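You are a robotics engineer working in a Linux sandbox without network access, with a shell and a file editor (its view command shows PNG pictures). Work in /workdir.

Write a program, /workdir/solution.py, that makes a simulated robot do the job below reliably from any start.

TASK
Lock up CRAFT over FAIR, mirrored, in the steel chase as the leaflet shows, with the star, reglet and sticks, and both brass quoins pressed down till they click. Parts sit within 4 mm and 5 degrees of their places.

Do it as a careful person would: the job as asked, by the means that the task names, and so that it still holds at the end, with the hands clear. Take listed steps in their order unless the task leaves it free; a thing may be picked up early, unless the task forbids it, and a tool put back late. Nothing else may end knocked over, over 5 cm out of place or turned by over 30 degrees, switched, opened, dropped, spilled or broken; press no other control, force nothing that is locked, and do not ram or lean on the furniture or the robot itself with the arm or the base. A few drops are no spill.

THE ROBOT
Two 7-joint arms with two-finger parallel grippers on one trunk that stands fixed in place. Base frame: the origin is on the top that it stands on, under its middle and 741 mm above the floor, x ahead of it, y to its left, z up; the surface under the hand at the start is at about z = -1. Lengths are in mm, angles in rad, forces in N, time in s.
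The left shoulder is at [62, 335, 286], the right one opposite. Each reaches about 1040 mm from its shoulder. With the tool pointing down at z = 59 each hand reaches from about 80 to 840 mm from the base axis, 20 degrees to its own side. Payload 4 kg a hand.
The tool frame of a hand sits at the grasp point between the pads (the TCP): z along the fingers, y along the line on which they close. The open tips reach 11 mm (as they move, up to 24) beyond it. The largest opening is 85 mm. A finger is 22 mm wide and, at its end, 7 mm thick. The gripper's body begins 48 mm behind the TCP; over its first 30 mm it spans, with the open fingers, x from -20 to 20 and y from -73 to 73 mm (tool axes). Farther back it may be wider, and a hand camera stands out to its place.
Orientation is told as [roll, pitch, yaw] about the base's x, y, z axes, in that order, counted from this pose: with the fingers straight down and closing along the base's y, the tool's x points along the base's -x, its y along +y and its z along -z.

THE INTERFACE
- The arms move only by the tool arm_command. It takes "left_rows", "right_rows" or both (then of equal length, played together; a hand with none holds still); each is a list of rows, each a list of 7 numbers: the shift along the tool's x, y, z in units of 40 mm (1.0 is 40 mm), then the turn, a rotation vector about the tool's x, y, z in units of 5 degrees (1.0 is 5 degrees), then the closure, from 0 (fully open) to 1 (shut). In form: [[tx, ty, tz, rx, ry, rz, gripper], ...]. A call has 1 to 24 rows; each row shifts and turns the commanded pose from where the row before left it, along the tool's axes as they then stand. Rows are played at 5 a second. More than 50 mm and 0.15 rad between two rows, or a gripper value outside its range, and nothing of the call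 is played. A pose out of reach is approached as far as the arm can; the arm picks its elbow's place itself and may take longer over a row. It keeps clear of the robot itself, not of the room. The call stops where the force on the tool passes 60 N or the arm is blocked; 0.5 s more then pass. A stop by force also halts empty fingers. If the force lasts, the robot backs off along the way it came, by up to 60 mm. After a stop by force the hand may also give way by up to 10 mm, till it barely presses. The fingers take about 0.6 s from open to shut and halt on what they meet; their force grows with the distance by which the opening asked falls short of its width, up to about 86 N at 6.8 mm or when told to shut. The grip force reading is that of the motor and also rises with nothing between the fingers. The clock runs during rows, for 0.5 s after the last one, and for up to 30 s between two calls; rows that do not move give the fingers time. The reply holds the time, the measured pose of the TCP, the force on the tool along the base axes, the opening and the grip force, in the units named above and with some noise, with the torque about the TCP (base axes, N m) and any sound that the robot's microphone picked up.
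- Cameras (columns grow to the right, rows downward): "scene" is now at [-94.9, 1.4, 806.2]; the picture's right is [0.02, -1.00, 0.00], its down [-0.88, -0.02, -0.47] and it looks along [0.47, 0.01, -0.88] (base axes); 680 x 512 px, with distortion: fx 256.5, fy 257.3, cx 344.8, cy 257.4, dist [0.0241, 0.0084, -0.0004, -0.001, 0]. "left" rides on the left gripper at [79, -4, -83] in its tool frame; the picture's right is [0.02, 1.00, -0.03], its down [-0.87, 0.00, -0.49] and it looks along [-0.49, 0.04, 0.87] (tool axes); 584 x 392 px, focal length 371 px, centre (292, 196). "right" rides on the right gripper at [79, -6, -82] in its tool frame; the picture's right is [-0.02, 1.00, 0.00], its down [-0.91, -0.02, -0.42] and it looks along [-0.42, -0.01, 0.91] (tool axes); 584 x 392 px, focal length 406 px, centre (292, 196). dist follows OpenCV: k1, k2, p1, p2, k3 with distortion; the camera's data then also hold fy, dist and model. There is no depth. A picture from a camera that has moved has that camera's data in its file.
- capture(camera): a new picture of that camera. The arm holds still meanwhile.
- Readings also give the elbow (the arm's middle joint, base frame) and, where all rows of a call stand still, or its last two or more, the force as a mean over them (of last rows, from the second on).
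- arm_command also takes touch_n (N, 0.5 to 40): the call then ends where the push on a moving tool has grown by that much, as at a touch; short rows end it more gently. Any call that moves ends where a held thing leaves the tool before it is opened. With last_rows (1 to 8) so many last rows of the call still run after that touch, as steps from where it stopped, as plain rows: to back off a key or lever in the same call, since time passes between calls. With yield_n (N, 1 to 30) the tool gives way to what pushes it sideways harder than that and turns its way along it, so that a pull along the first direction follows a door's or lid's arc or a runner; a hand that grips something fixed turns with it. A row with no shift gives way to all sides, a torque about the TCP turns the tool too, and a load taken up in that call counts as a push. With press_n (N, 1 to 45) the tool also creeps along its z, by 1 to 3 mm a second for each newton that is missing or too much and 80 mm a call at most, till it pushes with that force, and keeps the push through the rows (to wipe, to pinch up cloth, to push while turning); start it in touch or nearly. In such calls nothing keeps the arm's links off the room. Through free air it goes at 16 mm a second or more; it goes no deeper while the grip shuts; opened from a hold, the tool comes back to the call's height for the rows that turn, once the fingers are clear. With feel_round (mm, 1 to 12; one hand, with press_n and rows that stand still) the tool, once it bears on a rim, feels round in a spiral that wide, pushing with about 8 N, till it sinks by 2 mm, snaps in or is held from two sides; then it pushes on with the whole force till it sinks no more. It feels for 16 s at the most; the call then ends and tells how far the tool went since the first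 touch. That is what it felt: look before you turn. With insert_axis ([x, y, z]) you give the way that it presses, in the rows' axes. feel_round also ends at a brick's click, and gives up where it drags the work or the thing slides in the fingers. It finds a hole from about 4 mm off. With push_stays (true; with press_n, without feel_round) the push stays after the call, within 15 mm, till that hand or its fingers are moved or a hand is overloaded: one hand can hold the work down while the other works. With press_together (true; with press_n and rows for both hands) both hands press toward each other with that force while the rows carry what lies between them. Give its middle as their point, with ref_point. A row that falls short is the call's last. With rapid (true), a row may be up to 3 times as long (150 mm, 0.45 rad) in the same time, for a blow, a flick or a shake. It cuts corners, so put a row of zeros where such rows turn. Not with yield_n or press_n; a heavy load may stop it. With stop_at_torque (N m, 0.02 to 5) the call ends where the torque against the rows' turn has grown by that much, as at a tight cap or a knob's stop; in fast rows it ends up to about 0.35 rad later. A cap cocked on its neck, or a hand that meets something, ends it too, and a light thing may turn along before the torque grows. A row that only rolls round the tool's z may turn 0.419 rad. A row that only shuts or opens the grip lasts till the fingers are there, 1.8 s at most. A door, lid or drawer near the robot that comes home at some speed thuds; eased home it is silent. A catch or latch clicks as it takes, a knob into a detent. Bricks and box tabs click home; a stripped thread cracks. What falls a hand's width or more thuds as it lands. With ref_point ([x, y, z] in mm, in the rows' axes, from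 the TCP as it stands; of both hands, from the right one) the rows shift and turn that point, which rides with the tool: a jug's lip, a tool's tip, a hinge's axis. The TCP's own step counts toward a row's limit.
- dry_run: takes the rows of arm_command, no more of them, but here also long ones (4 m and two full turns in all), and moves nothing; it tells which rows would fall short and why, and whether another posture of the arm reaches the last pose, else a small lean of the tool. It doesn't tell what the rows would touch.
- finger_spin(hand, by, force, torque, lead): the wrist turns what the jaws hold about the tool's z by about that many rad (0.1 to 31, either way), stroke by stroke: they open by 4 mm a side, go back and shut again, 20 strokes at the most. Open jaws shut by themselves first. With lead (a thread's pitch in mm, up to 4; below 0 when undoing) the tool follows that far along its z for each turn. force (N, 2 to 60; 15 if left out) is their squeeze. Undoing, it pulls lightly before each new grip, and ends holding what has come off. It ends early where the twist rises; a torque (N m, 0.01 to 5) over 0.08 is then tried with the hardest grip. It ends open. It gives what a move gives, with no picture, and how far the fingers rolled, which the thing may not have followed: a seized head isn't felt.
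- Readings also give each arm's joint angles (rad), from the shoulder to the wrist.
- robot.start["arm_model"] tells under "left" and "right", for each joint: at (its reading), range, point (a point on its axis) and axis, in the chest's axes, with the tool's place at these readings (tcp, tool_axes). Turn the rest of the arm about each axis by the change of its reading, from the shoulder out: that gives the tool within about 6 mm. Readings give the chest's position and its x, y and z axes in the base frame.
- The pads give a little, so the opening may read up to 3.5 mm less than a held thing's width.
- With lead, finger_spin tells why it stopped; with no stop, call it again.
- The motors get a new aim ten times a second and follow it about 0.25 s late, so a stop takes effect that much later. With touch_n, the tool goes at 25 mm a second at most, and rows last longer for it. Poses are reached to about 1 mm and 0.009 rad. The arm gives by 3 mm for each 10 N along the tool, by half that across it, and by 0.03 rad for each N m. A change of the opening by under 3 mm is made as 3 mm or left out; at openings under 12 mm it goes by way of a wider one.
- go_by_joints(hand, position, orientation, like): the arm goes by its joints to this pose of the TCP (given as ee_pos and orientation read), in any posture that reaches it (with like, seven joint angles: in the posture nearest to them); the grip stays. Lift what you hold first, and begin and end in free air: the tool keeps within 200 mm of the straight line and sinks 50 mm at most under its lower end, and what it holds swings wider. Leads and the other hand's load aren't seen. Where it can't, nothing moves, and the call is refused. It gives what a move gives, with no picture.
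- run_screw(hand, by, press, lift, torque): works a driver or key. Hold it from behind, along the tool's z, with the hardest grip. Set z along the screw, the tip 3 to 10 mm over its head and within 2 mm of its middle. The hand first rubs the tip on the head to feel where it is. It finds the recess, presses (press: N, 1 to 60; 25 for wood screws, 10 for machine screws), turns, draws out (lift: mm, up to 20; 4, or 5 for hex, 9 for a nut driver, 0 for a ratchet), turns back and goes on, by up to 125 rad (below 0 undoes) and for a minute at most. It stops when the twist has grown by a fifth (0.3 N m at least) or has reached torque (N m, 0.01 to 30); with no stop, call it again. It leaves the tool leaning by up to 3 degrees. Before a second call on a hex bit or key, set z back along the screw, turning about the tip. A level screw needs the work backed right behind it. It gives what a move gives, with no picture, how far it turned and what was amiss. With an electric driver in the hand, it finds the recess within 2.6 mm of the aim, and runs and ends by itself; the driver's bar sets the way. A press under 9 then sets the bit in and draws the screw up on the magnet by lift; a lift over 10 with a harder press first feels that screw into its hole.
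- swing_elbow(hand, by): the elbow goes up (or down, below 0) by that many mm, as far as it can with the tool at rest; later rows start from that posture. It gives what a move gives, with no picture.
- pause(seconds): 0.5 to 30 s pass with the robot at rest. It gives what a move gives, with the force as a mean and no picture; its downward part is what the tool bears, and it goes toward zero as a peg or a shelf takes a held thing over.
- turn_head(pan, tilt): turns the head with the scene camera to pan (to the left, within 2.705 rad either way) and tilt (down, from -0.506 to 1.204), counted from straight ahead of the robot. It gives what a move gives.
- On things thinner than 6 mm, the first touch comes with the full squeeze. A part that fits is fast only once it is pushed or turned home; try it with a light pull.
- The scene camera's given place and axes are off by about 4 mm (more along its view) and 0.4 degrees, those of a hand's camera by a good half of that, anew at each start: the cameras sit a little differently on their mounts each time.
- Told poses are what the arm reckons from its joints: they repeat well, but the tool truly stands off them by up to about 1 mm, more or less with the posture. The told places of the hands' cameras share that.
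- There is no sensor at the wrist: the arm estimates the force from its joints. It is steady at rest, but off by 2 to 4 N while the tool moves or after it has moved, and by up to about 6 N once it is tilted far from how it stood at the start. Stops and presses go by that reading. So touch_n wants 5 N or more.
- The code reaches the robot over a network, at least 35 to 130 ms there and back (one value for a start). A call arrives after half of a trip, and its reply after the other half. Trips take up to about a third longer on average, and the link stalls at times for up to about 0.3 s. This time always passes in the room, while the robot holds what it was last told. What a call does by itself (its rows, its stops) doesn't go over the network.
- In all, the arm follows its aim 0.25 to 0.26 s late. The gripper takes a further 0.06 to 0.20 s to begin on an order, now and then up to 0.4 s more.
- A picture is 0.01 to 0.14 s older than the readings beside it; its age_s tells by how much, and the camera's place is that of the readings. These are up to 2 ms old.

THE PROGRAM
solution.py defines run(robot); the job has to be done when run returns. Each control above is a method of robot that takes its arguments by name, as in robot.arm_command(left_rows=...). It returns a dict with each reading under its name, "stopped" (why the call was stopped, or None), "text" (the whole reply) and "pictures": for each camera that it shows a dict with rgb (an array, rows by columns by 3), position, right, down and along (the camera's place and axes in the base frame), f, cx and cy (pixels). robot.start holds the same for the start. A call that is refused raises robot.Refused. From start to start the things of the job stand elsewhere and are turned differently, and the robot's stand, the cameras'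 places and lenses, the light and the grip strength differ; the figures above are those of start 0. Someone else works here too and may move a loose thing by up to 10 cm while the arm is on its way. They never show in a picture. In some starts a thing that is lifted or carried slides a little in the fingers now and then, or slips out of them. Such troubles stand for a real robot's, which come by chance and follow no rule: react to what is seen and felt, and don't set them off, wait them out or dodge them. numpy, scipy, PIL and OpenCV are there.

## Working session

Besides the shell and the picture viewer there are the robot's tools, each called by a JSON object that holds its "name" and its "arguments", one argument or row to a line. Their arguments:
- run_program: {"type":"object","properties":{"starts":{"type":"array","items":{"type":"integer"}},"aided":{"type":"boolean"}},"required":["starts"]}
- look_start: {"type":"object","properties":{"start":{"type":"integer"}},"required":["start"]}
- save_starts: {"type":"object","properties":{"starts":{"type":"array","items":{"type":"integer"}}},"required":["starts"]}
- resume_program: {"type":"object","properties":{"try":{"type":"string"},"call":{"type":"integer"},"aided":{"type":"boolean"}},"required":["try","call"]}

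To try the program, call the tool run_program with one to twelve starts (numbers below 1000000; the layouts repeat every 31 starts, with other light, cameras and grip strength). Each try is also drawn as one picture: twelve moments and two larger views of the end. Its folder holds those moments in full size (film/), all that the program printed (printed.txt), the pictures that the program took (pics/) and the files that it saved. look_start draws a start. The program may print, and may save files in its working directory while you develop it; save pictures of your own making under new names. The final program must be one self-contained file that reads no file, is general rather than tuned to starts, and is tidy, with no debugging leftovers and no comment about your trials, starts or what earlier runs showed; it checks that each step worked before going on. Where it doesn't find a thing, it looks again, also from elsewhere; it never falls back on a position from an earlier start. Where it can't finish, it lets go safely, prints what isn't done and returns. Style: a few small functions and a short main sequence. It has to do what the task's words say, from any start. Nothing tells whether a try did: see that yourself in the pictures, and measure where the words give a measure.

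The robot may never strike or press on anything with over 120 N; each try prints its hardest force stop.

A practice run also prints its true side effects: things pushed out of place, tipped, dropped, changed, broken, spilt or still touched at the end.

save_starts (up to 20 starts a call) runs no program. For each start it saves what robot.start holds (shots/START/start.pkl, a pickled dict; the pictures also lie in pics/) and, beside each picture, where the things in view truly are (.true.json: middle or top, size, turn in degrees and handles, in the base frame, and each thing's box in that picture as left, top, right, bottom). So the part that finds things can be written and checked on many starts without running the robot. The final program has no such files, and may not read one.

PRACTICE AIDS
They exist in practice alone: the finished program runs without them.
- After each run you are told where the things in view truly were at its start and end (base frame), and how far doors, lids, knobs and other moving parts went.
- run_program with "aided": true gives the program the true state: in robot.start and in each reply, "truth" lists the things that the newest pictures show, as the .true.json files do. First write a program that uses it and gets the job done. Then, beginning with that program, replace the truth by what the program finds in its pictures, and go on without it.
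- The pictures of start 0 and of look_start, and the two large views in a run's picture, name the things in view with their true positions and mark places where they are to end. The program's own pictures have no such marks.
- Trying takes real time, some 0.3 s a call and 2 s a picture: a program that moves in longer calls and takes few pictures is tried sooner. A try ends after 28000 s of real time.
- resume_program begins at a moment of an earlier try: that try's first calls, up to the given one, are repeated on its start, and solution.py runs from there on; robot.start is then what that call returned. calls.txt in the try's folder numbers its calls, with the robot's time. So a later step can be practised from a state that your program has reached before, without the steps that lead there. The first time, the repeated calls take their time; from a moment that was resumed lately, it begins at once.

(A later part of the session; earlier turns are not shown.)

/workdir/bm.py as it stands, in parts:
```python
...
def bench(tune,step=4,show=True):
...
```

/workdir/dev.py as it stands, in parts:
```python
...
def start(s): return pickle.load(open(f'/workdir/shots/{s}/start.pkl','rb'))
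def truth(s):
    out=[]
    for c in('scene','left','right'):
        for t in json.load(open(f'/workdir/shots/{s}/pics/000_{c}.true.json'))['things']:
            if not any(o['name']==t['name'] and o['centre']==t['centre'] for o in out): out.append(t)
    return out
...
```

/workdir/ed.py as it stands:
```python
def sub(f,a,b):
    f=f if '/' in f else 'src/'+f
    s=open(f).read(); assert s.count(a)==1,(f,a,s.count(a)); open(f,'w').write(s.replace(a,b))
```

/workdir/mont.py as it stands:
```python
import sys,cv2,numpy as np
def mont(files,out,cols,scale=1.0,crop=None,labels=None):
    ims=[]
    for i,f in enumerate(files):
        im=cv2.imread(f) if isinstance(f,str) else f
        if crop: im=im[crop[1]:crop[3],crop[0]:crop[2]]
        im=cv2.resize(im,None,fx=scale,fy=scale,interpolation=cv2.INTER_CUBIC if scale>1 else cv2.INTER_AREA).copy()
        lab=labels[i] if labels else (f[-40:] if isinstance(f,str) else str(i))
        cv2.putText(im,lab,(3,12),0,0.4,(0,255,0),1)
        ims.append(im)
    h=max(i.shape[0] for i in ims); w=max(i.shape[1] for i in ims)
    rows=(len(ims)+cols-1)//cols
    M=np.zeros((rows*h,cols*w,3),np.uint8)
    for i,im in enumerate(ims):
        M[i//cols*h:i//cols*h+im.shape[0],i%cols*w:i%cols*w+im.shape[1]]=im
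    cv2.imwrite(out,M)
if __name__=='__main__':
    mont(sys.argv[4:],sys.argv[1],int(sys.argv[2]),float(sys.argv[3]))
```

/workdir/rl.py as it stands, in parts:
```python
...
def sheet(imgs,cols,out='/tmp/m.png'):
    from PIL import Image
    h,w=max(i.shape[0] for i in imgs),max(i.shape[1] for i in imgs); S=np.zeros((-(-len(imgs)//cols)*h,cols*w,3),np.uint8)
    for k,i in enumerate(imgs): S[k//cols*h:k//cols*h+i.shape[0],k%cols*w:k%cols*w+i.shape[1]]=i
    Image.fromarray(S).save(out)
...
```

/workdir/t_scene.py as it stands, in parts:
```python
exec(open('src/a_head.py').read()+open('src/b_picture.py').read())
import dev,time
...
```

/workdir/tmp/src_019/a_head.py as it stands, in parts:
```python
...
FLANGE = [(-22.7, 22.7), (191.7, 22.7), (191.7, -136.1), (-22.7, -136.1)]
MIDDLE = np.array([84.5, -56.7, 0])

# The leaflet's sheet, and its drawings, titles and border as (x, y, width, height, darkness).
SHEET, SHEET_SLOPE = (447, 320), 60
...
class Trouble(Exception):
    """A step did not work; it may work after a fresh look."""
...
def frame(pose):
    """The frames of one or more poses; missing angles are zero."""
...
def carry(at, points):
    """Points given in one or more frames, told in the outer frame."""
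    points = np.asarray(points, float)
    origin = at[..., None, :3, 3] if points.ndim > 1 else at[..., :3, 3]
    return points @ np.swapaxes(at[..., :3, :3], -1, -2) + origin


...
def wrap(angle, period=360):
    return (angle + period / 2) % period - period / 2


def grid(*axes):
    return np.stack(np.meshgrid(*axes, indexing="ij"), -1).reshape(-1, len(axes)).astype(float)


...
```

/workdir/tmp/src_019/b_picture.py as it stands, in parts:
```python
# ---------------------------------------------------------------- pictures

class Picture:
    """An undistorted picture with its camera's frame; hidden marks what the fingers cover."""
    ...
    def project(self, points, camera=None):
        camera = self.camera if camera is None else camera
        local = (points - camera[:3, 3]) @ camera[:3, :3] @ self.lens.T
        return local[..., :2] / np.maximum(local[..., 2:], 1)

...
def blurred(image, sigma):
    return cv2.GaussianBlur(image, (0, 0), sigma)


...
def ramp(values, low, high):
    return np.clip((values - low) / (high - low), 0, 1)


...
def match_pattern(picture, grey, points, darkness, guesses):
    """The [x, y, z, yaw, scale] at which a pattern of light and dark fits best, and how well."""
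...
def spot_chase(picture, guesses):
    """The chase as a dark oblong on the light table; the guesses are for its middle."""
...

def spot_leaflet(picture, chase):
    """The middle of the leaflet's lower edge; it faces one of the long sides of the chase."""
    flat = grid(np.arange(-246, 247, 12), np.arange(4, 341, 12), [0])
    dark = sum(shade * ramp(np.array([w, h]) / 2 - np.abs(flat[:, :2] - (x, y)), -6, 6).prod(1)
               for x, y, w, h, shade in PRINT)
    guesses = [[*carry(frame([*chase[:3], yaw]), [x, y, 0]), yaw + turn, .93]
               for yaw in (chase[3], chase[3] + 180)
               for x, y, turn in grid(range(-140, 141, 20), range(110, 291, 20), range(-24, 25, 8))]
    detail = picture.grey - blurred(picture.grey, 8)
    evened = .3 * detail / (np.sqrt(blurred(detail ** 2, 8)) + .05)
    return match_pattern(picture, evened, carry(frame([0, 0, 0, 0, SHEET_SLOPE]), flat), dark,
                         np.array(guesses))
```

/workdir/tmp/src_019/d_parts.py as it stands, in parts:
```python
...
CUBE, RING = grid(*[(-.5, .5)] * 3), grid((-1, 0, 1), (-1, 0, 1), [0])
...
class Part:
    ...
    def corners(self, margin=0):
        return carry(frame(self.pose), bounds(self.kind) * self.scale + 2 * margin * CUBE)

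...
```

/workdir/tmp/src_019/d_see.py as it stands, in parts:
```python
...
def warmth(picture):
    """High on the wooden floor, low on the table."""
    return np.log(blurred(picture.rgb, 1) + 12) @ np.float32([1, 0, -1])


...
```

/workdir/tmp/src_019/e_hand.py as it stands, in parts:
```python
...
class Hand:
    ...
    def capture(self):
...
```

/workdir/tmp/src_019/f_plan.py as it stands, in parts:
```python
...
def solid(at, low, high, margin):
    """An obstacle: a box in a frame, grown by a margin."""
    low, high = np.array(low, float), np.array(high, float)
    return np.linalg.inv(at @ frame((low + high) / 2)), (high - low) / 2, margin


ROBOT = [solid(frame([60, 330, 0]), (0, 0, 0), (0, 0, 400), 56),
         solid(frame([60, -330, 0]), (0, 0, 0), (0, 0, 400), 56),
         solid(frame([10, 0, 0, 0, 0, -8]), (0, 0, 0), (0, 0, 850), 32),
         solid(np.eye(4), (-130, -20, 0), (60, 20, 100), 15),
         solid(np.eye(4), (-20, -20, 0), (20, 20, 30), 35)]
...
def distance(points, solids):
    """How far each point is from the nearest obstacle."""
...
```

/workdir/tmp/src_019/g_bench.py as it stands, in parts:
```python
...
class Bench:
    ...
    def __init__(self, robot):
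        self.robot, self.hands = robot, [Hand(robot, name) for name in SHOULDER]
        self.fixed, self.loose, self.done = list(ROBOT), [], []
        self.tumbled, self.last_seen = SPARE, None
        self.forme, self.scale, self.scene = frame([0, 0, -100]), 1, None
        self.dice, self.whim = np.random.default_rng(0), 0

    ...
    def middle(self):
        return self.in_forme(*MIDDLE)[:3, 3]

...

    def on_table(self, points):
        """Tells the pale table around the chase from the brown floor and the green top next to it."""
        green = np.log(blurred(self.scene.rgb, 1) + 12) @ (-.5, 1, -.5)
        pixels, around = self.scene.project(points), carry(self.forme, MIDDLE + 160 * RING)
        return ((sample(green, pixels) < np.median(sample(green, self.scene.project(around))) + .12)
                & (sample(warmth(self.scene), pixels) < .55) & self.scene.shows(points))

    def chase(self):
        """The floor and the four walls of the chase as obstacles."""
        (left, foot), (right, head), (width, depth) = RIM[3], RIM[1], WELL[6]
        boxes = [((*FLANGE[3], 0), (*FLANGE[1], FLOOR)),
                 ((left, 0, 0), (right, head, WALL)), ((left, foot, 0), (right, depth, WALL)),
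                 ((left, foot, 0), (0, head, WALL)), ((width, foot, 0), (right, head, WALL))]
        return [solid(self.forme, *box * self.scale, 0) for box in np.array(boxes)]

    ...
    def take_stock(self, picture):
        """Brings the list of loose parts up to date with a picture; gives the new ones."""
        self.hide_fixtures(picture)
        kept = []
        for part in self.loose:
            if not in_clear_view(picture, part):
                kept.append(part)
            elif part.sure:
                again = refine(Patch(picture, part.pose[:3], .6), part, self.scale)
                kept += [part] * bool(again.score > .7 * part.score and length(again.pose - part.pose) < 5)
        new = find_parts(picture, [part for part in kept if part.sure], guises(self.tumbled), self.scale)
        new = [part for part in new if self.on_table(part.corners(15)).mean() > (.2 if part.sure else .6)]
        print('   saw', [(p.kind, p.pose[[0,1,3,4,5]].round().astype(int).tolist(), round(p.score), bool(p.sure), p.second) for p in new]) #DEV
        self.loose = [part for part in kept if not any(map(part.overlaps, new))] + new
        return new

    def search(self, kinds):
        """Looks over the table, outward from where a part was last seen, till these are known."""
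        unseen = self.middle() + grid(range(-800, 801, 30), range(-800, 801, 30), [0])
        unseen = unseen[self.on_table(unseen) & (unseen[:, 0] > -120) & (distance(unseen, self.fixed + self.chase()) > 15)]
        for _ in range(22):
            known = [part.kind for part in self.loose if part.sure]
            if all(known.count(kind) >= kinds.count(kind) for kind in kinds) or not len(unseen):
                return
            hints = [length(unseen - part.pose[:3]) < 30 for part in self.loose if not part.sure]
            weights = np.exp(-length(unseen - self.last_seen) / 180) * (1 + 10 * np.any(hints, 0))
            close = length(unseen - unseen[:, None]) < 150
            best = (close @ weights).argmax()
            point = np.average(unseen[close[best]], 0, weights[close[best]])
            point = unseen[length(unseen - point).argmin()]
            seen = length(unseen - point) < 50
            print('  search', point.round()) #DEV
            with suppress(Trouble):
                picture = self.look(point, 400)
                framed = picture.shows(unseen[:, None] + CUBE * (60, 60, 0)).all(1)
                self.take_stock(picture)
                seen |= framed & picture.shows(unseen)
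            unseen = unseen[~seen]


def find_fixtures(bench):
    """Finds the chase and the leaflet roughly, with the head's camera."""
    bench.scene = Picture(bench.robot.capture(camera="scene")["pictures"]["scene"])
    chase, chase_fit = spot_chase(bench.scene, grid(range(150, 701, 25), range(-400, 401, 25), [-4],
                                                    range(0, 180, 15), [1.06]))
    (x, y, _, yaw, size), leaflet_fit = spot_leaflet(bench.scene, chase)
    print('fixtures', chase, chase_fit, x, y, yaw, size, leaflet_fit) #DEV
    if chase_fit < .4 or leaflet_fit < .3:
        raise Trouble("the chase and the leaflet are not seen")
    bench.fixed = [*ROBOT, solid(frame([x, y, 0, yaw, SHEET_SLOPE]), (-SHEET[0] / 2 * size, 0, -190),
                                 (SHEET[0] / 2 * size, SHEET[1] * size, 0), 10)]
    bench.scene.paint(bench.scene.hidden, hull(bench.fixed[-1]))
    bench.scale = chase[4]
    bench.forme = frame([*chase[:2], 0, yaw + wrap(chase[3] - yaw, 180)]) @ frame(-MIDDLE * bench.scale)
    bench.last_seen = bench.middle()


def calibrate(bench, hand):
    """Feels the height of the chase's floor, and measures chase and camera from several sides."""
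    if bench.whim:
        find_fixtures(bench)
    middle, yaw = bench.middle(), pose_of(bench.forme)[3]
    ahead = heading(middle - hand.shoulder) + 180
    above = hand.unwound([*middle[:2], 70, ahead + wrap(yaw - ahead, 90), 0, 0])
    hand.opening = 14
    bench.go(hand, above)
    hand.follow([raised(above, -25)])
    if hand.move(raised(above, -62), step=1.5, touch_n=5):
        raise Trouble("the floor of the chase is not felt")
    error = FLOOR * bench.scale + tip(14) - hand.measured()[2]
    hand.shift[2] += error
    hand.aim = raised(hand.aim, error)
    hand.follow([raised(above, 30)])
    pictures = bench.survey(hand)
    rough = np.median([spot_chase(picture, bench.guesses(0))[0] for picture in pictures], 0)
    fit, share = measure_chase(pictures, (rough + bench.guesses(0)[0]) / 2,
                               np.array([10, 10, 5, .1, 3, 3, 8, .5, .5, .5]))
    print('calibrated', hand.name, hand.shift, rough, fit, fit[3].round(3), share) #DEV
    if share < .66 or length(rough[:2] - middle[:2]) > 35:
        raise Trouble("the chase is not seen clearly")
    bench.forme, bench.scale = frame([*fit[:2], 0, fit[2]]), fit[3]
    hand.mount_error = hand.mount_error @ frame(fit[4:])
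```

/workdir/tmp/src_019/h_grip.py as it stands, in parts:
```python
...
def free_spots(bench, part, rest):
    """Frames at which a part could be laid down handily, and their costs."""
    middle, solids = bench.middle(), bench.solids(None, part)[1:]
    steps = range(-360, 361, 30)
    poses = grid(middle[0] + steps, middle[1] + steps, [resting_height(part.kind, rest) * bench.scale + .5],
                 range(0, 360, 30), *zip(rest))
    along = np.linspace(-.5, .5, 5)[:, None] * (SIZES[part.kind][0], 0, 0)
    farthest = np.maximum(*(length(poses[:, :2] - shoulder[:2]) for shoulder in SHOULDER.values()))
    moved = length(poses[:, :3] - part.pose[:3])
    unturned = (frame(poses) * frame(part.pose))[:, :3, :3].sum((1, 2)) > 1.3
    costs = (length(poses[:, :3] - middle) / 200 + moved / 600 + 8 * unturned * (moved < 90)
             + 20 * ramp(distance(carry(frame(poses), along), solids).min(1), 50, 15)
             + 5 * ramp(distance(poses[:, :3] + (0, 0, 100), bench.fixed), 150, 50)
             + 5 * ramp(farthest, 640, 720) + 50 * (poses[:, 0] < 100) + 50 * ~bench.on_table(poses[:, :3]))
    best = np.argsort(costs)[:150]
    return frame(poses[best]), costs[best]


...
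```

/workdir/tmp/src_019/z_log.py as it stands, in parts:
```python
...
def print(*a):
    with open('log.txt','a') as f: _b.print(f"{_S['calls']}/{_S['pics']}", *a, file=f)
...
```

View /tmp/m.png

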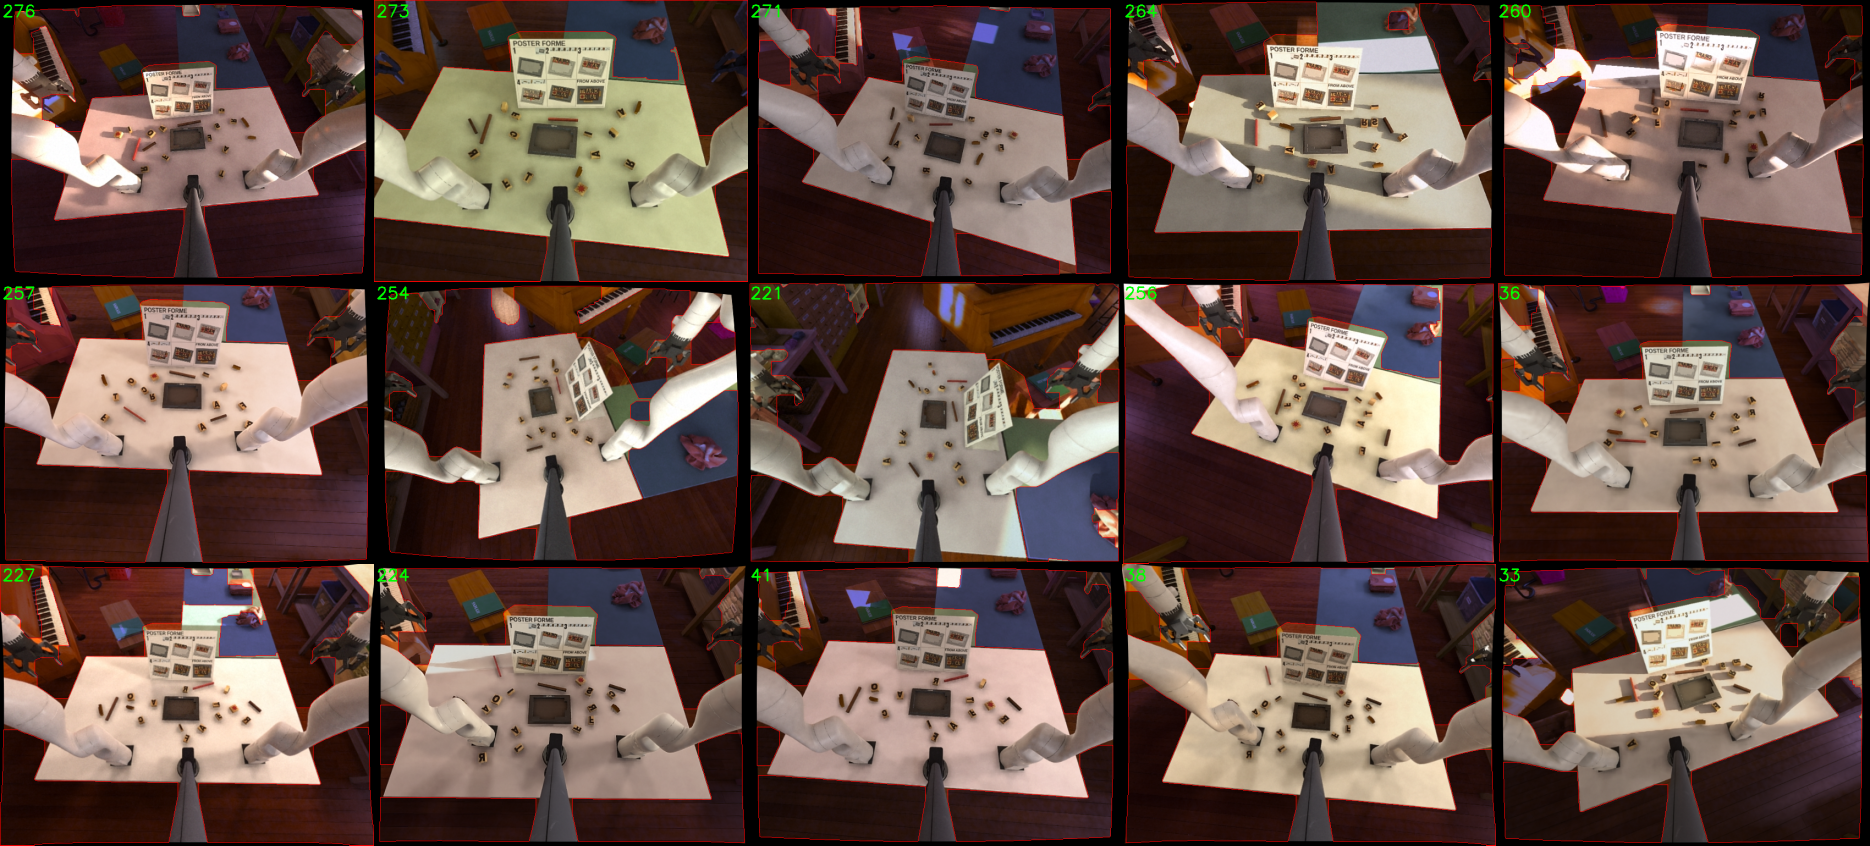

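```bash
cd /workdir; cat > t28.py <<'E'
from rl import *
imgs=[]
for s in list(range(0,31,2))+[101,103,105,107]:
    sc=Picture(dev.start(s)['pictures']['scene'])
    chase,_=spot_chase(sc, grid(range(150, 701, 25), range(-400, 401, 25), [-4], range(0, 180, 15), [1.06]))
    (x,y,_,yaw,size),f=spot_leaflet(sc,chase)
    G=grid(np.arange(400,-800,-5),np.arange(-900,900,5),[0])[:,[1,0,2]]
    uv=np.float32(sc.project(carry(frame([x,y,-4,yaw]),G))).reshape(240,360,2)
    i=np.uint8(cv2.remap(sc.rgb,uv[...,0],uv[...,1],1))
    for v in (0,100,200,-500): cv2.line(i,(0,(400-v)//5),(360,(400-v)//5),(0,255,255))
    for u in (-600,600): cv2.line(i,((u+900)//5,0),((u+900)//5,240),(0,255,255))
    cv2.putText(i,f'{s} {size:.2f}',(4,16),0,.55,(0,255,0),2); imgs.append(i)
    T=np.array([t['centre'] for t in dev.truth(s) if any(k in t['name'] for k in ('block','stick','quoin','reglet','star','letter','type'))])
    L=carry(np.linalg.inv(frame([x,y,0,yaw])),T); print(s,len(T),L.min(0).round(),L.max(0).round())
sheet(imgs,5)
E
python3 t28.py
```

```text
0 16 [-390. -393.    6.] [399.  94.  20.]
2 16 [-366. -481.    6.] [400. -35.  10.]
4 15 [-482. -415.    2.] [390. -18.   5.]
6 15 [-415. -441.   -1.] [340.  22.   3.]
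8 14 [-484. -387.   -1.] [398. -13.   3.]
10 16 [-476. -411.    2.] [420. -70.   6.]
12 15 [-492. -376.    2.] [349.  55.   6.]
14 16 [-371. -396.    6.] [423.  15.  21.]
16 14 [-277. -370.    0.] [430.  20.   4.]
18 15 [-324. -339.    4.] [500. 113.   7.]
20 16 [-484. -424.   -1.] [359.  33.  14.]
22 14 [-381. -445.    7.] [387.  82.  10.]
24 16 [-470. -428.    7.] [347.  33.  11.]
26 15 [-433. -393.    0.] [345.  -3.   4.]
28 16 [-431. -438.    4.] [412.   3.   8.]
30 16 [-447. -364.    9.] [398.  39.  13.]
101 14 [-484. -390.   -1.] [398. -15.   3.]
103 16 [-462. -388.    2.] [433. -43.   6.]
105 15 [-490. -365.    2.] [352.  63.   6.]
107 16 [-383. -385.    6.] [411.  27.  10.]
```

View /tmp/m.png

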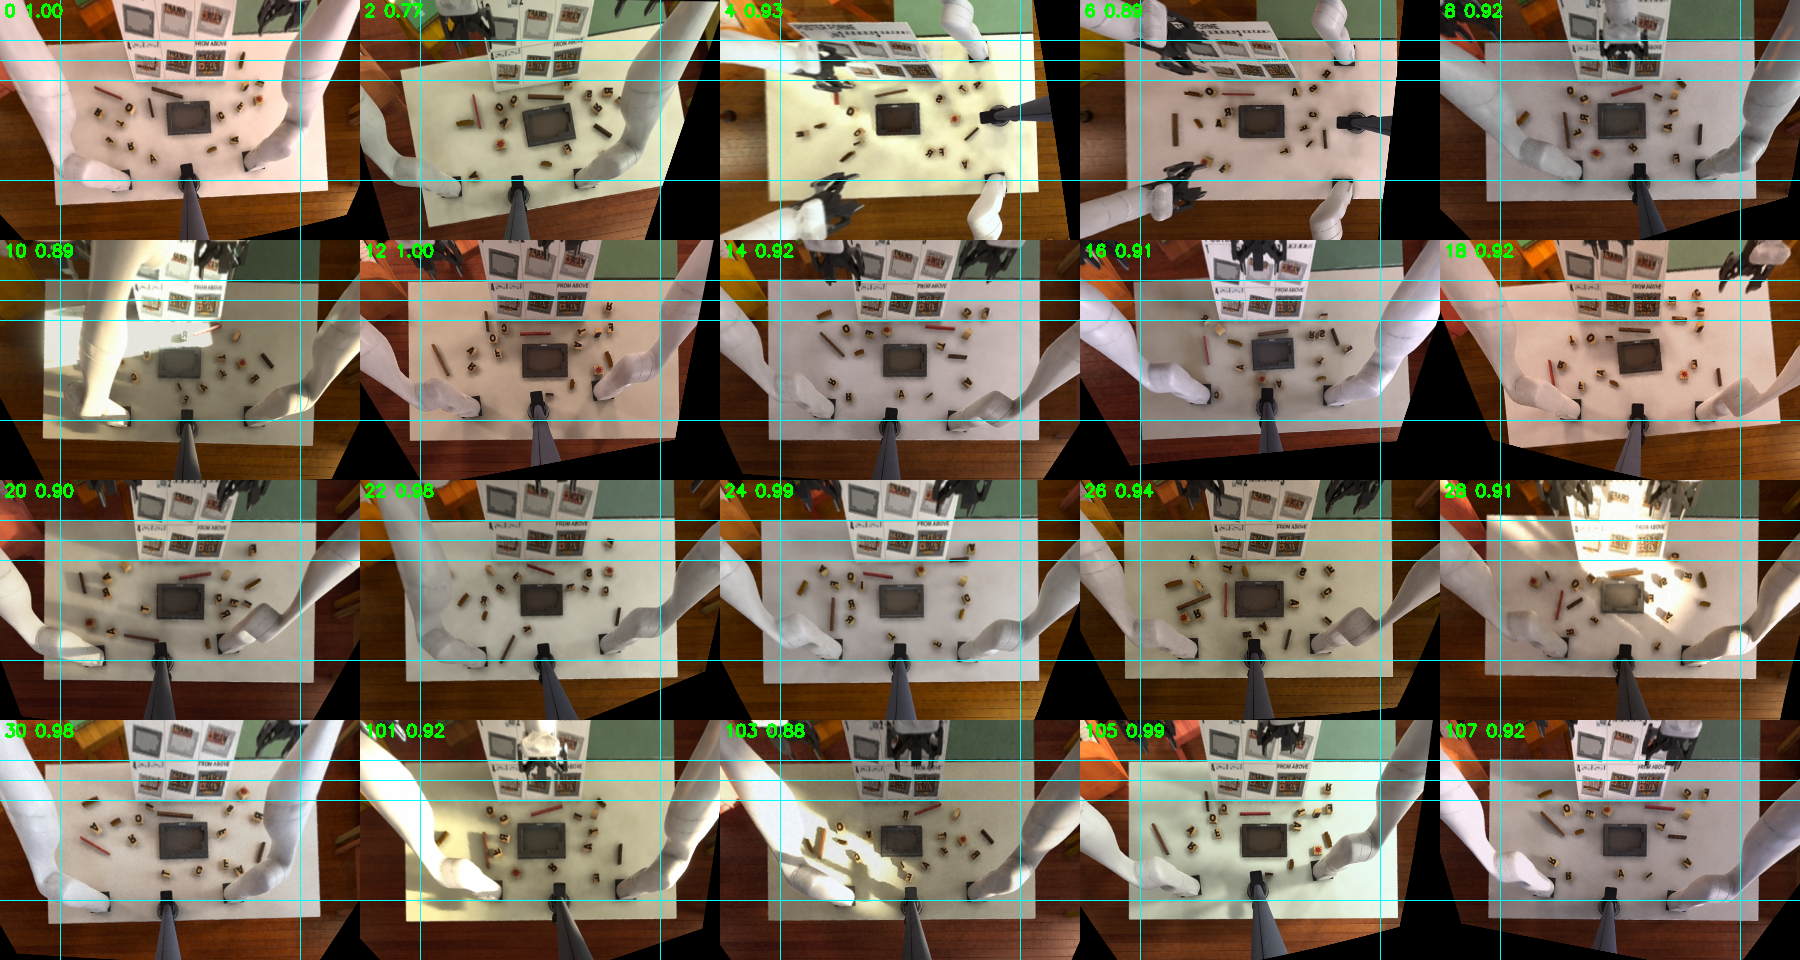

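```bash
cd /workdir; cat > t28.py <<'E'
from rl import *
TOP=np.array([1350,800])
def spot_table(picture, chase):
    guess = np.r_[chase[:4], 1]
    for band in (60, 15):
        points = grid(range(-800, 801, band // 2), range(-500, 501, band // 2), [0])
        beyond = (np.abs(points[:, :2]) - TOP / 2).max(1)
        near = np.abs(beyond) < band
        guess, score = match_pattern(picture, -ramp(warmth(picture),.3,.8), points[near], 1. * (beyond[near] > 0), guess[None])
    return guess, score
def spot_table2(picture, chase):
    guess = np.r_[chase[:4], 1]
    for band in (60, 20):
        points = grid(range(-800, 801, band // 2), range(-500, 501, band // 2), [0])
        beyond = (np.abs(points[:, :2]) - TOP / 2).max(1)
        near = np.abs(beyond) < band
        g=np.log(picture.rgb[...,2]+20); g=g-blurred(g,8)
        guess, score = match_pattern(picture, g, points[near], np.sign(beyond[near]), guess[None])
    return guess, score
imgs=[]
for s in list(range(0,31,2))+[101,103,105,107]:
    sc=Picture(dev.start(s)['pictures']['scene'])
    chase,_=spot_chase(sc, grid(range(150, 701, 25), range(-400, 401, 25), [-4], range(0, 180, 15), [1.06]))
    t,f=spot_table2(sc,chase); t1,f1=spot_table(sc,chase)
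    G=grid(np.arange(600,-600,-5),np.arange(-900,900,5),[0])[:,[1,0,2]]
    uv=np.float32(sc.project(carry(frame(t[:4]),G*t[4]))).reshape(240,360,2)
    i=np.uint8(cv2.remap(sc.rgb,uv[...,0],uv[...,1],1))
    cv2.rectangle(i,(180-135+4,120-80+4),(180+135-4,120+80-4),(0,255,255))
    cv2.putText(i,f'{s} {t[4]:.2f}',(4,16),0,.55,(0,255,0),2); imgs.append(i)
    print(s,t-np.r_[chase[:4],0],round(f,2),t1-t,round(f1,2))
sheet(imgs,5)
E
python3 t28.py
```

```text
0 [ 4.    2.5   0.   -0.25  1.01] 0.6 [ 0.5   2.5   0.    0.25 -0.  ] 0.48
2 [ 2.    4.5   0.   -0.25  1.  ] 0.38 [1.5 1.  0.  0.  0. ] 0.52
4 [-16.5   -6.5    0.     0.25   1.  ] 0.61 [ 2.   -2.5   0.    0.25  0.  ] 0.48
6 [37.5  14.    0.    0.25  0.95] 0.42 [ 1.5   2.    0.   -0.25 -0.01] 0.35
8 [4.5 5.  0.  0.  1. ] 0.6 [1.   2.   0.   0.25 0.  ] 0.51
10 [17.5  -1.    0.   -4.25  1.01] 0.65 [ 0.   1.5  0.   0.  -0. ] 0.49
12 [5.5 6.  0.  0.  1. ] 0.61 [ 1.   0.5  0.   0.  -0. ] 0.54
14 [4.5  4.   0.   0.25 1.01] 0.72 [0. 1. 0. 0. 0.] 0.58
16 [ 4.5  1.   0.  -0.5  1. ] 0.55 [-0.5  1.   0.   0.   0. ] 0.51
18 [ 4.    8.5   0.   -0.25  1.01] 0.61 [ 0.5   3.    0.    0.25 -0.  ] 0.5
20 [ 5.   2.   0.  -0.5  1. ] 0.71 [-1.5  1.5  0.   0.   0. ] 0.58
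22 [5.   4.5  0.   0.25 1.01] 0.66 [1.  1.5 0.  0.  0. ] 0.52
24 [ 4.5   4.    0.   -0.25  1.02] 0.72 [ 1.    2.    0.    0.25 -0.  ] 0.6
26 [ 4.5   3.    0.   -0.5   0.99] 0.71 [0.5  1.5  0.   0.25 0.  ] 0.58
28 [12.   -0.5   0.   -1.25  1.01] 0.68 [ 1.5  1.   0.   0.  -0. ] 0.54
30 [5.   2.5  0.   0.25 1.01] 0.61 [-0.5  1.   0.   0.  -0. ] 0.51
101 [ 4.    4.5   0.   -0.25  1.  ] 0.57 [ 0.5   1.5   0.    0.25 -0.  ] 0.48
103 [1.   1.5  0.   2.   0.99] 0.58 [ 0.   1.5  0.   0.  -0. ] 0.5
105 [ 5.5   4.    0.   -0.25  0.99] 0.63 [1.  0.5 0.  0.  0. ] 0.57
107 [3.5 2.  0.  0.  1. ] 0.67 [0.  1.5 0.  0.  0. ] 0.58
```

View /tmp/m.png

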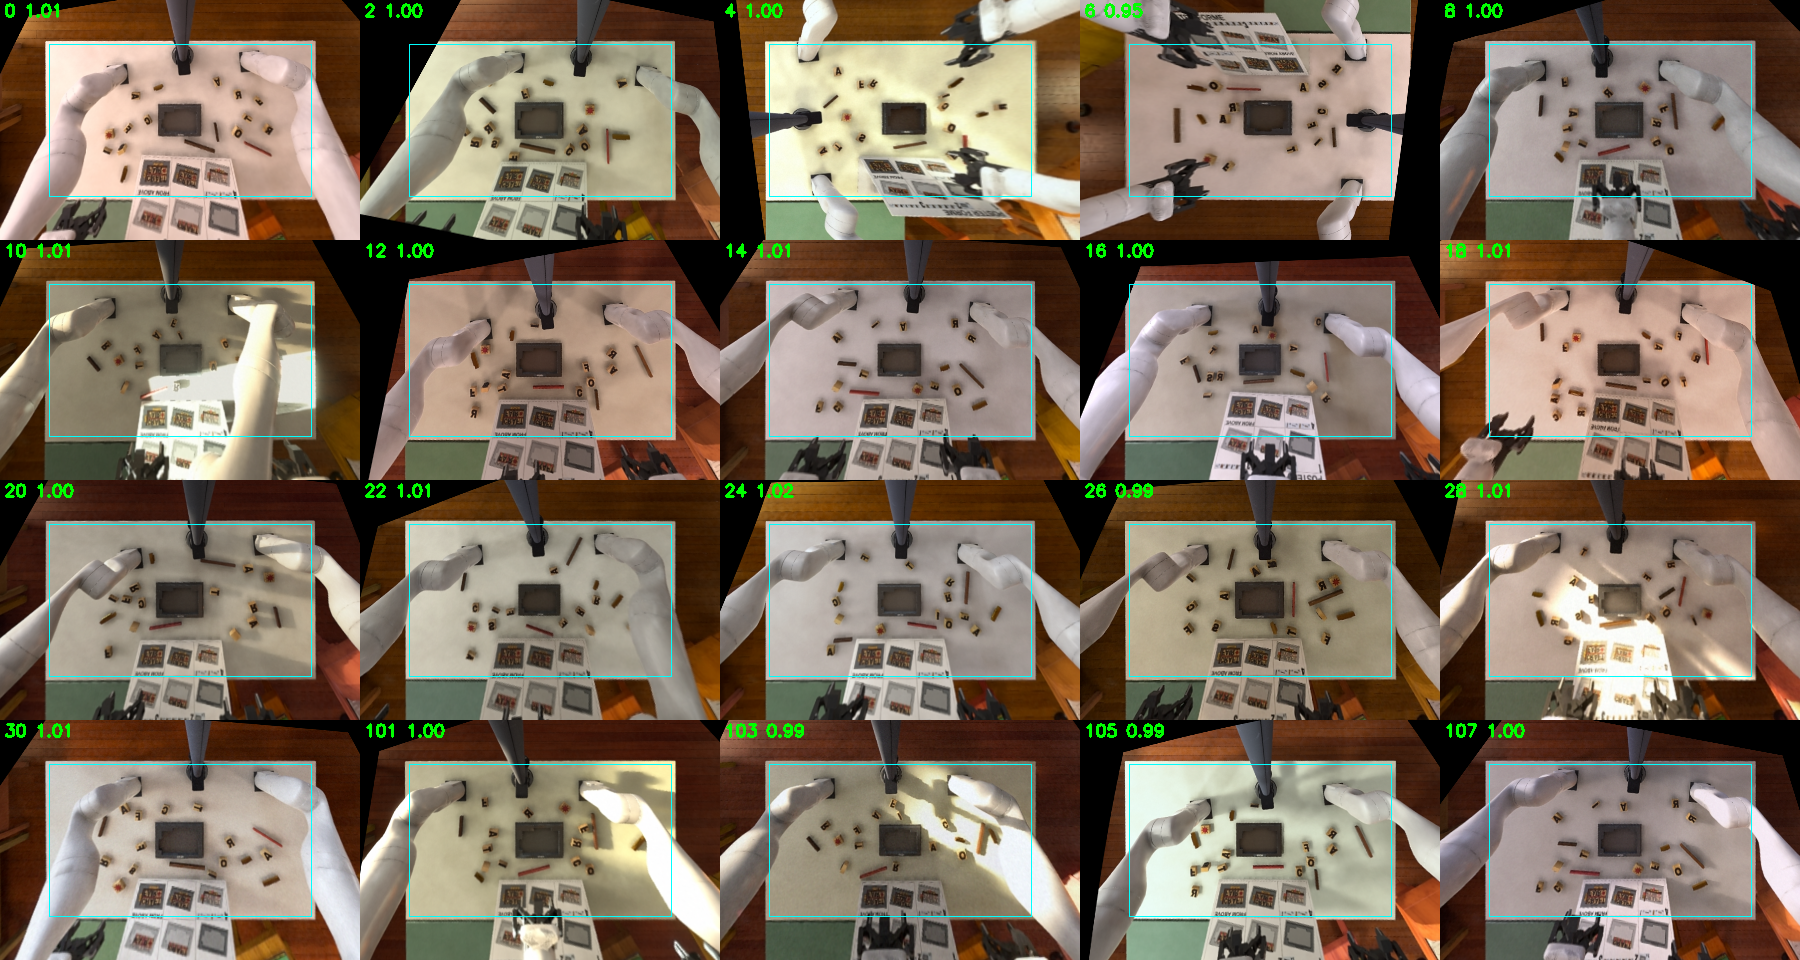

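```bash
cd /workdir; python3 - <<'E'
from ed import sub
sub('a_head.py','''MIDDLE = np.array([84.5, -56.7, 0])
''','''MIDDLE = np.array([84.5, -56.7, 0])
TABLE_TOP = np.array([1350, 800])
''')
sub('b_picture.py','''def spot_leaflet(''','''def spot_table(picture, chase):
    """The table as a pale oblong round the chase."""
    points = grid(range(-800, 801, 10), range(-500, 501, 10), [0])
    beyond = (np.abs(points[:, :2]) - TABLE_TOP / 2).max(1)
    near, blue = np.abs(beyond) < 25, np.log(picture.rgb[..., 2] + 20)
    guesses = np.r_[chase[:4], 1] + grid((-20, 0, 20), (-20, 0, 20), [0], (-4, 0, 4), [0])
    return match_pattern(picture, blue - blurred(blue, 8), points[near], np.sign(beyond[near]),
                         guesses)


def spot_leaflet(''')
s=open('src/g_bench.py').read()
a=s.index('    def on_table'); b=s.index('    def chase(self)')
s=s[:a]+'''    def from_edge(self, points):
        """How far the points lie inside the table's edge."""
        return -distance(points, [self.top])

'''+s[b:]
open('src/g_bench.py','w').write(s)
sub('g_bench.py','self.forme, self.scale, self.scene = frame([0, 0, -100]), 1, None','self.forme, self.scale, self.top = frame([0, 0, -100]), 1, None')
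sub('g_bench.py','if self.on_table(part.corners(15)).mean() > (.2 if part.sure else .6)]','if self.from_edge(part.pose[:3]) > 30]')
sub('g_bench.py','unseen = unseen[self.on_table(unseen) & (unseen[:, 0] > -120) & (distance(unseen, self.fixed + self.chase()) > 15)]','''unseen = unseen[(self.from_edge(unseen) > 30) & (unseen[:, 0] > -120)
                        & (distance(unseen, self.fixed + self.chase()) > 15)]''')
s=open('src/g_bench.py').read()
a=s.index('def find_fixtures'); b=s.index('def calibrate')
s=s[:a]+'''def find_fixtures(bench):
    """Finds the chase, the leaflet and the table roughly, with the head's camera."""
    scene = Picture(bench.robot.capture(camera="scene")["pictures"]["scene"])
    chase, chase_fit = spot_chase(scene, grid(range(150, 701, 25), range(-400, 401, 25), [-4],
                                              range(0, 180, 15), [1.06]))
    (x, y, _, yaw, size), leaflet_fit = spot_leaflet(scene, chase)
    table, table_fit = spot_table(scene, chase)
    print('fixtures', chase, chase_fit, x, y, yaw, size, leaflet_fit, table, table_fit) #DEV
    if chase_fit < .4 or leaflet_fit < .3 or table_fit < .15:
        raise Trouble("the chase, the leaflet and the table are not all seen")
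    bench.fixed = [*ROBOT, solid(frame([x, y, 0, yaw, SHEET_SLOPE]), (-SHEET[0] / 2 * size, 0, -190),
                                 (SHEET[0] / 2 * size, SHEET[1] * size, 0), 10)]
    corner = np.r_[TABLE_TOP / 2 * table[4], 1000]
    bench.top, bench.scale = solid(frame(table[:4]), -corner, corner, 0), chase[4]
    bench.forme = frame([*chase[:2], 0, yaw + wrap(chase[3] - yaw, 180)]) @ frame(-MIDDLE * bench.scale)
    bench.last_seen = bench.middle()


'''+s[b:]
open('src/g_bench.py','w').write(s)
sub('h_grip.py','50 * ~bench.on_table(poses[:, :3]))','50 * (bench.from_edge(poses[:, :3]) < 120))')
E
cat > t29.py <<'E'
import os; os.environ['OPENBLAS_NUM_THREADS']='1'
from rl import *
from multiprocessing import Pool
def w(s):
    sc=Picture(dev.start(s)['pictures']['scene'])
    chase,_=spot_chase(sc, grid(range(150, 701, 25), range(-400, 401, 25), [-4], range(0, 180, 15), [1.06]))
    t,f=spot_table(sc,chase)
    c=[x for x in dev.truth(s) if 'chase' in x['name']]
    if not c: return s,0,0,f,t[4]
    c=c[0]; top=solid(frame(t[:4]),-np.r_[TABLE_TOP/2*t[4],1000],np.r_[TABLE_TOP/2*t[4],1000],0)
    yaw=t[3]+wrap(c.get('turn',c.get('yaw',0))-t[3],90)
    E=carry(frame([*c['centre'][:2],0,yaw]),np.delete(RING,4,0)*[675,400,0]); d=-distance(E,[top])
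    return s,d.min(),d.max(),f,t[4]
print([x for x in dev.truth(0) if 'chase' in x['name']])
with Pool(2) as p: R=np.array(p.map(w,[*range(40),*range(100,200)]))
print(np.percentile(R[:,1:],[0,3,10,50,90,97,100],axis=0)); print(R[(R[:,2]>25)|(R[:,1]<-30)|(R[:,3]<.3)])
E
time python3 t29.py
```

```text
[]
[[-23.56  -0.76   0.28   0.95]
 [-14.83   0.     0.4    0.99]
 [ -9.6    0.     0.56   0.99]
 [  0.     0.     0.64   1.  ]
 [  0.     7.96   0.69   1.01]
 [  0.    14.51   0.7    1.02]
 [  0.    37.51   0.73   1.02]]
[[ 21.   -13.11  37.51   0.59   1.02]
 [161.     0.     0.     0.28   1.  ]]
real	1m57.485s
user	3m35.249s
sys	0m8.926s
```

```bash
cd /workdir; for r in runs/01[5-9]_*; do echo -n "$r: "; grep -h "touch \|press " $r/log.txt | grep -v "!" | awk '{printf "%s %s%s, ", substr($2,1,1), $3, ($NF=="True"?"*":"")}'; echo; done; grep -h "CHECK.*stick\|CHECK.*quoin" runs/01[89]*/log.txt | sed 's/  */ /g' | cut -d' ' -f3- | sort | column -c 200
```

```text
runs/017_start221: 
runs/017_start224: t -0.2, t -0.3, t 0.2, t 1.0, p -0.4, 
runs/017_start227: t 0.0, t 0.2, t 1.3, p 1.0, p -0.0, t 1.2, p 0.9, p -0.1, 
runs/017_start36: 
runs/018_start256: t 0.4, t 0.6, t 1.2, p -0.1*, t 1.4, p 1.1, p -0.1*, 
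runs/019_start221: t -0.1, t -0.3, t 1.0, p 0.7, p 0.4, p -0.4*, t 0.8, p 0.5, p -0.4*, 
runs/019_start254: t -0.0, t -0.3, t 0.8*, t 1.0, p -0.1*, 
runs/019_start257: t -0.3, t -0.3, t 0.9, p 0.6, p 0.5, p -0.4*, t 1.3, p 1.0, p -0.2*, 
runs/019_start260: t 0.0, 
runs/019_start264: 
runs/019_start271: 
runs/019_start273: t -0.2, t -0.1, t 0.8, p 0.5, p 0.4, p -0.5*, t 1.0, p 0.7, p -0.7*, 
runs/019_start276: t 0.2, t -0.0, t 0.9, p -0.2*, t 1.0, p 0.7, p 0.4, p -0.2*, bash: column: command not found
```

```bash
cd /workdir; grep -B8 -A3 "snap" runs/019_start254/log.txt | cut -c1-200; grep -h "CHECK.*stick\|CHECK.*quoin" runs/01[89]*/log.txt | sed 's/  */ /g' | cut -d' ' -f3- | sort | paste - - ; ls runs/019_start254; grep -i "quoin" runs/019_start254/*.txt | grep -v log.txt | tail
```

```text
633/117    saw [('short quoin', [440, 153, 150, 0, 0], 118, True, 83)]
634/117   plan [('left', [440.0, 153.0, 32.0, 150.0, 0.0, 0.0], 15.5, [388.0, -18.0, 77.0, 91.0, 0.0, 0.0])]
638/117    gap 15.6 15.5 80.9 [-1.9  1.2  1.8] [-0.74 -0.35  0.1 ]
643/119    held [0.  0.  0.5] 1.0 89
643/119    chase [-0.48  1.23 -0.07] 0.66
644/119    down True -0.2 [ 0.29 -0.51 -0.1 ]
645/119    slide True [ 0.78  3.28 -0.1 ] [-0.13  2.11  1.03]
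646/119    slide True [1.05 2.17 2.  ] [0.12 1.76 0.29]
651/119    ! ['heard: snap']
651/119    touch 0.8 [ 0.  -0.6 -0.5] True
655/120    chase [ 0.01 -1.22  0.02] 0.7
655/120    CHECK short quoin [-0.63 -1.18  0.    0.5   0.    0.  ] 124
--
702/124   plan [('left', [441.0, 184.0, 32.0, 121.0, 0.0, 0.0], 15.5, [477.0, 57.0, 77.0, 181.0, 0.0, 0.0])]
706/124    gap 15.6 15.5 67.9 [-1.3  0.   0.7] [ 0.03 -0.24  0.5 ]
711/126    held [ 0.  -0.   0.5] 1.0 141
711/126    chase [0.22 0.15 0.35] 0.6
712/126    down True 0.1 [ 0.5  -0.12 -1.2 ]
713/126    slide True [ 6.48 -0.7  -0.7 ] [ 2.53  0.31 -0.67]
714/126    slide True [ 3.18 -0.6   0.  ] [ 1.68 -0.1  -0.61]
719/126    touch 1.0 [-1.6  0.   2. ] False
720/126    ! ['heard: snap']
720/126    press -0.1 [-7.3  3.6 20.4] True
724/127    chase [ 0.08 -0.21 -0.37] 0.66
724/127    CHECK long quoin [-0.01 -0.6   0.   -0.    0.    0.  ] 197
long quoin [ 2.95 0.95 8.75 179.48 -3. 14.27] 209	long quoin [-0.01 -0.6 0. -0. 0. 0. ] 197
long quoin [-0.6 0. 0. 0. 0. 0. ] 222	long quoin [-0.6 0.02 0. -0.5 0. 0. ] 178
long quoin [-0.64 0.55 0. 0. 0. 0. ] 190	long quoin [-0.68 0.51 0. -0.5 0. 0. ] 142
long quoin [1.65 1.39 0. 0.5 0. 0. ] 184	long stick [ 1.13 -4.7 0. 1. 0. 0. ] 239
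long stick [ 1.92 -0.99 0. 0.5 0. 0. ] 246	long stick [ 2.01 -2.87 0. 0. 0. 0. ] 246
long stick [ 2.88 -3.12 0. 0.5 0. 0. ] 236	long stick [ 2.92 -3.08 0. 0. 0. 0. ] 203
long stick [ 3. -3. 0. 0. 0. 0.] 272	long stick [ 6.37 -20.06 15.3 178.45 0. 0. ] 303
long stick [193.43 -92.15 -5.42 31.43 66.09 178.27] 63	short quoin [ 0. 0. 0. -0. 0. 0.] 101
short quoin [ 0. 0. 0. -0. 0. 0.] 120	short quoin [ 0. 0. 0. -0.5 0. 0. ] 116
short quoin [ 1.13 0.73 0. -0. 0. 0. ] 109	short quoin [-0.6 -0.08 0. 0.5 0. 0. ] 76
short quoin [-0.63 -1.18 0. 0.5 0. 0. ] 124	short stick [ 0.14 4.24 0. -0. 0. 0. ] 126
short stick [ 0.56 -0.78 10. -0.53 21. 0. ] 58	short stick [ 0.67 1.77 0. -1. 0. 0. ] 120
short stick [ 1.2 1.8 0. -0. 0. 0. ] 183	short stick [ 1.23 1.17 0. -0.5 0. 0. ] 117
short stick [ 1.43 -0.66 10. 0.17 24. 1.35] 42	short stick [ 1.6 -0.32 8.75 -0.28 24. 0. ] 86
short stick [ 1.71 -1.22 10. -0.55 21. 5.41] 78	short stick [ 2.59 -1.12 11.25 -0.27 21. 1.35] 65
short stick [-29.52 19.68 16.55 177.82 3. 2.7 ] 108	short stick [0.98 1.93 0. 0. 0. 0. ] 28
short stick [1.15 0.68 0. 0.5 0. 0. ] 114	short stick [2.58 3.91 0. 0.5 0. 0. ] 141
calls.txt
film
film.png
log.txt
meta.pkl
pics
printed.txt
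solution.py
```

```bash
cd /workdir; tail -5 runs/019_start264/calls.txt | cut -c1-250; cat > solution.py <<'E'
import numpy as np
def run(robot):
    s=robot.start; q0=list(s['right_joint angles']); p0=list(s['right_ee_pos']); o0=list(s['right_orientation']); print(q0,p0,o0)
    like=[-.66,.15,0,1.45,0,1.55,0]
    def go(p,o,l):
        try:
            r=robot.go_by_joints(hand='right',position=[float(x) for x in p],orientation=[float(x) for x in o],like=[float(x) for x in l]); print('ok',p,o,r['right_joint angles'],r['stopped'],r['clock']); return True
        except robot.Refused as e: print('no',p,o,e); return False
    y=o0[2]
    for p,o in [((330,-540,400),(0,0,y))]*3+[((330,-540,500),(0,0,y)),((330,-540,300),(0,0,y)),((330,-540,250),(0,0,y)),((330,-540,400),(0,0,y+1)),((330,-540,400),(0,0,y-1)),((430,-620,400),(0,0,y)),((150,-680,400),(0,0,y)),((330,-540,600),(0,0,y))]:
        if go(p,o,like):
            if not go(p0,o0,q0) and not go(p0,o0,q0): break
E
```

```text
470 1009.0 s capture
471 1012.5 s arm_command
472 1012.5 s dry_run
473 1019.1 s arm_command
474 1022.2 s arm_command
```

{"name": "resume_program", "arguments": {
  "try": "019_start264",
  "call": 474
}}

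```text
start 264: the program ran to its end; ended at 1038 s after 4 calls; force stops 0; side effects: none; picture: runs/020_start264/film.png
truly, at the start (base frame, mm): letter c type block middle [57.0, 248.0, 4.0], turned -91.0 degrees; letter r type block middle [357.0, -216.0, 4.0], turned 85.0 degrees; letter a type block middle [114.0, -58.0, 4.0], turned 96.0 degrees; letter t type block middle [232.0, -263.0, 4.0], turned 55.0 degrees; letter f type block middle [291.0, -397.0, 4.0], turned -147.0 degrees; letter a type block middle [196.0, 134.0, 4.0], turned -3.0 degrees; letter i type block middle [456.0, -274.0, 4.0], turned 7.0 degrees; letter r type block middle [433.0, 312.0, 4.0], turned -134.0 degrees; star type block middle [139.0, 26.0, 4.0], turned -12.0 degrees; thin red reglet middle [282.0, 305.0, 0.0], turned -170.0 degrees; short spacing stick middle [355.0, -335.0, 0.0], turned -158.0 degrees; long spacing stick middle [373.0, -26.0, 0.0], turned -82.0 degrees; short quoin middle [148.0, -267.0, 0.0], turned -166.0 degrees; long quoin middle [321.0, 162.0, 0.0], turned 74.0 degrees; poster leaflet middle [526.0, 39.0, 121.0], turned -89.0 degrees; steel chase middle [268.0, -28.0, 2.0], turned -86.0 degrees
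truly, at the end (base frame, mm): letter c type block middle [57.0, 251.0, 4.0], turned -84.0 degrees; letter r type block middle [305.0, -40.0, 8.0], turned -86.0 degrees; letter a type block middle [114.0, -58.0, 4.0], turned 96.0 degrees; letter t type block middle [299.0, 44.0, 8.0], turned -86.0 degrees; letter f type block middle [301.0, 19.0, 7.0], turned -86.0 degrees; letter a type block middle [302.0, -9.0, 7.0], turned -86.0 degrees; letter i type block middle [456.0, -274.0, 4.0], turned 7.0 degrees; letter r type block middle [433.0, 312.0, 4.0], turned -134.0 degrees; star type block middle [139.0, 26.0, 4.0], turned -12.0 degrees; thin red reglet middle [282.0, 305.0, 0.0], turned -170.0 degrees; short spacing stick middle [355.0, -335.0, 0.0], turned -158.0 degrees; long spacing stick middle [373.0, -26.0, 0.0], turned -82.0 degrees; short quoin middle [148.0, -267.0, 0.0], turned -166.0 degrees; long quoin middle [321.0, 162.0, 0.0], turned 74.0 degrees; letter o type block middle [379.0, 240.0, 4.0], turned -135.0 degrees
[0.532, 0.466, 1.768, 1.723, 2.683, -1.525, -2.525] [329.3, -540.3, 331.5] [-0.005, -0.001, 2.477]
no (330, -540, 400) (0, 0, 2.477) it found no way there; nothing moved
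ok (330, -540, 400) (0, 0, 2.477) [-0.513, 0.063, 0.164, 1.496, -0.009, 1.585, 0.016] None 1037.5
no [329.3, -540.3, 331.5] [-0.005, -0.001, 2.477] it found no way there; nothing moved
no [329.3, -540.3, 331.5] [-0.005, -0.001, 2.477] it found no way there; nothing moved
```

```bash
cd /workdir; for s in 264 221 254 257 260 271 273 276; do echo "== $s"; grep "   chase" runs/019_start$s/log.txt | sed 's/ *chase//; s/\[/ /; s/\]/ /' | awk '{d=sqrt($2*$2+$3*$3); n++; sh+=$5; if(d>2 || $5<0.5) printf "%s(%s %s %s; %s) ", $1,$2,$3,$4,$5} END{print "\n n",n,"mean share",sh/n}'; done
```

```text
== 264
323/64(-0.01 -3.62 0.09; 0.67) 
 n 8 mean share 0.73125
== 221
182/36(0.77 -2.84 -0.22; 0.67) 362/66(0.44 -0.47 -0.12; 0.46) 433/77(2.6 -5.07 -1.13; 0.55) 670/114(2.99 2.92 -0.98; 0.73) 754/127(2.54 -0.4 0.01; 0.71) 768/128(4.8 2.62 -0.54; 0.73) 
 n 34 mean share 0.698235
== 254
293/55(-0.94 -1.18 -0.12; 0.48) 431/81(1.94 0.89 0.09; 0.69) 508/99(-1.63 -1.09 -0.1; 0.42) 
 n 34 mean share 0.671471
== 257

 n 32 mean share 0.764687
== 260
295/58(-0.05 0.07 0.04; 0.32) 427/77(1.66 1.92 0.08; 0.54) 441/80(-1.01 -0.44 -0.2; 0.49) 
 n 34 mean share 0.684118
== 271

 n 20 mean share 0.7785
== 273
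307/53(-1.72 -0.47 0.1; 0.43) 315/54(-1.74 0.57 0.02; 0.48) 329/57(0.95 -0.61 0.14; 0.46) 337/58(-0.73 0.34 -0.18; 0.47) 354/61(2. -0.57 -0.; 0.48) 457/75(-1.09 0.04 -0.35; 0.46) 589/91(1.35 -0.14 0.39; 0.47) 603/92(-0.95 1.39 -0.49; 0.47) 
 n 30 mean share 0.612333
== 276
345/63(-0.52 0.14 0.51; 0.44) 423/75(2.96 2.31 -1.01; 0.78) 834/145(1.9 -0.06 -0.69; 0.46) 
 n 42 mean share 0.710238
```

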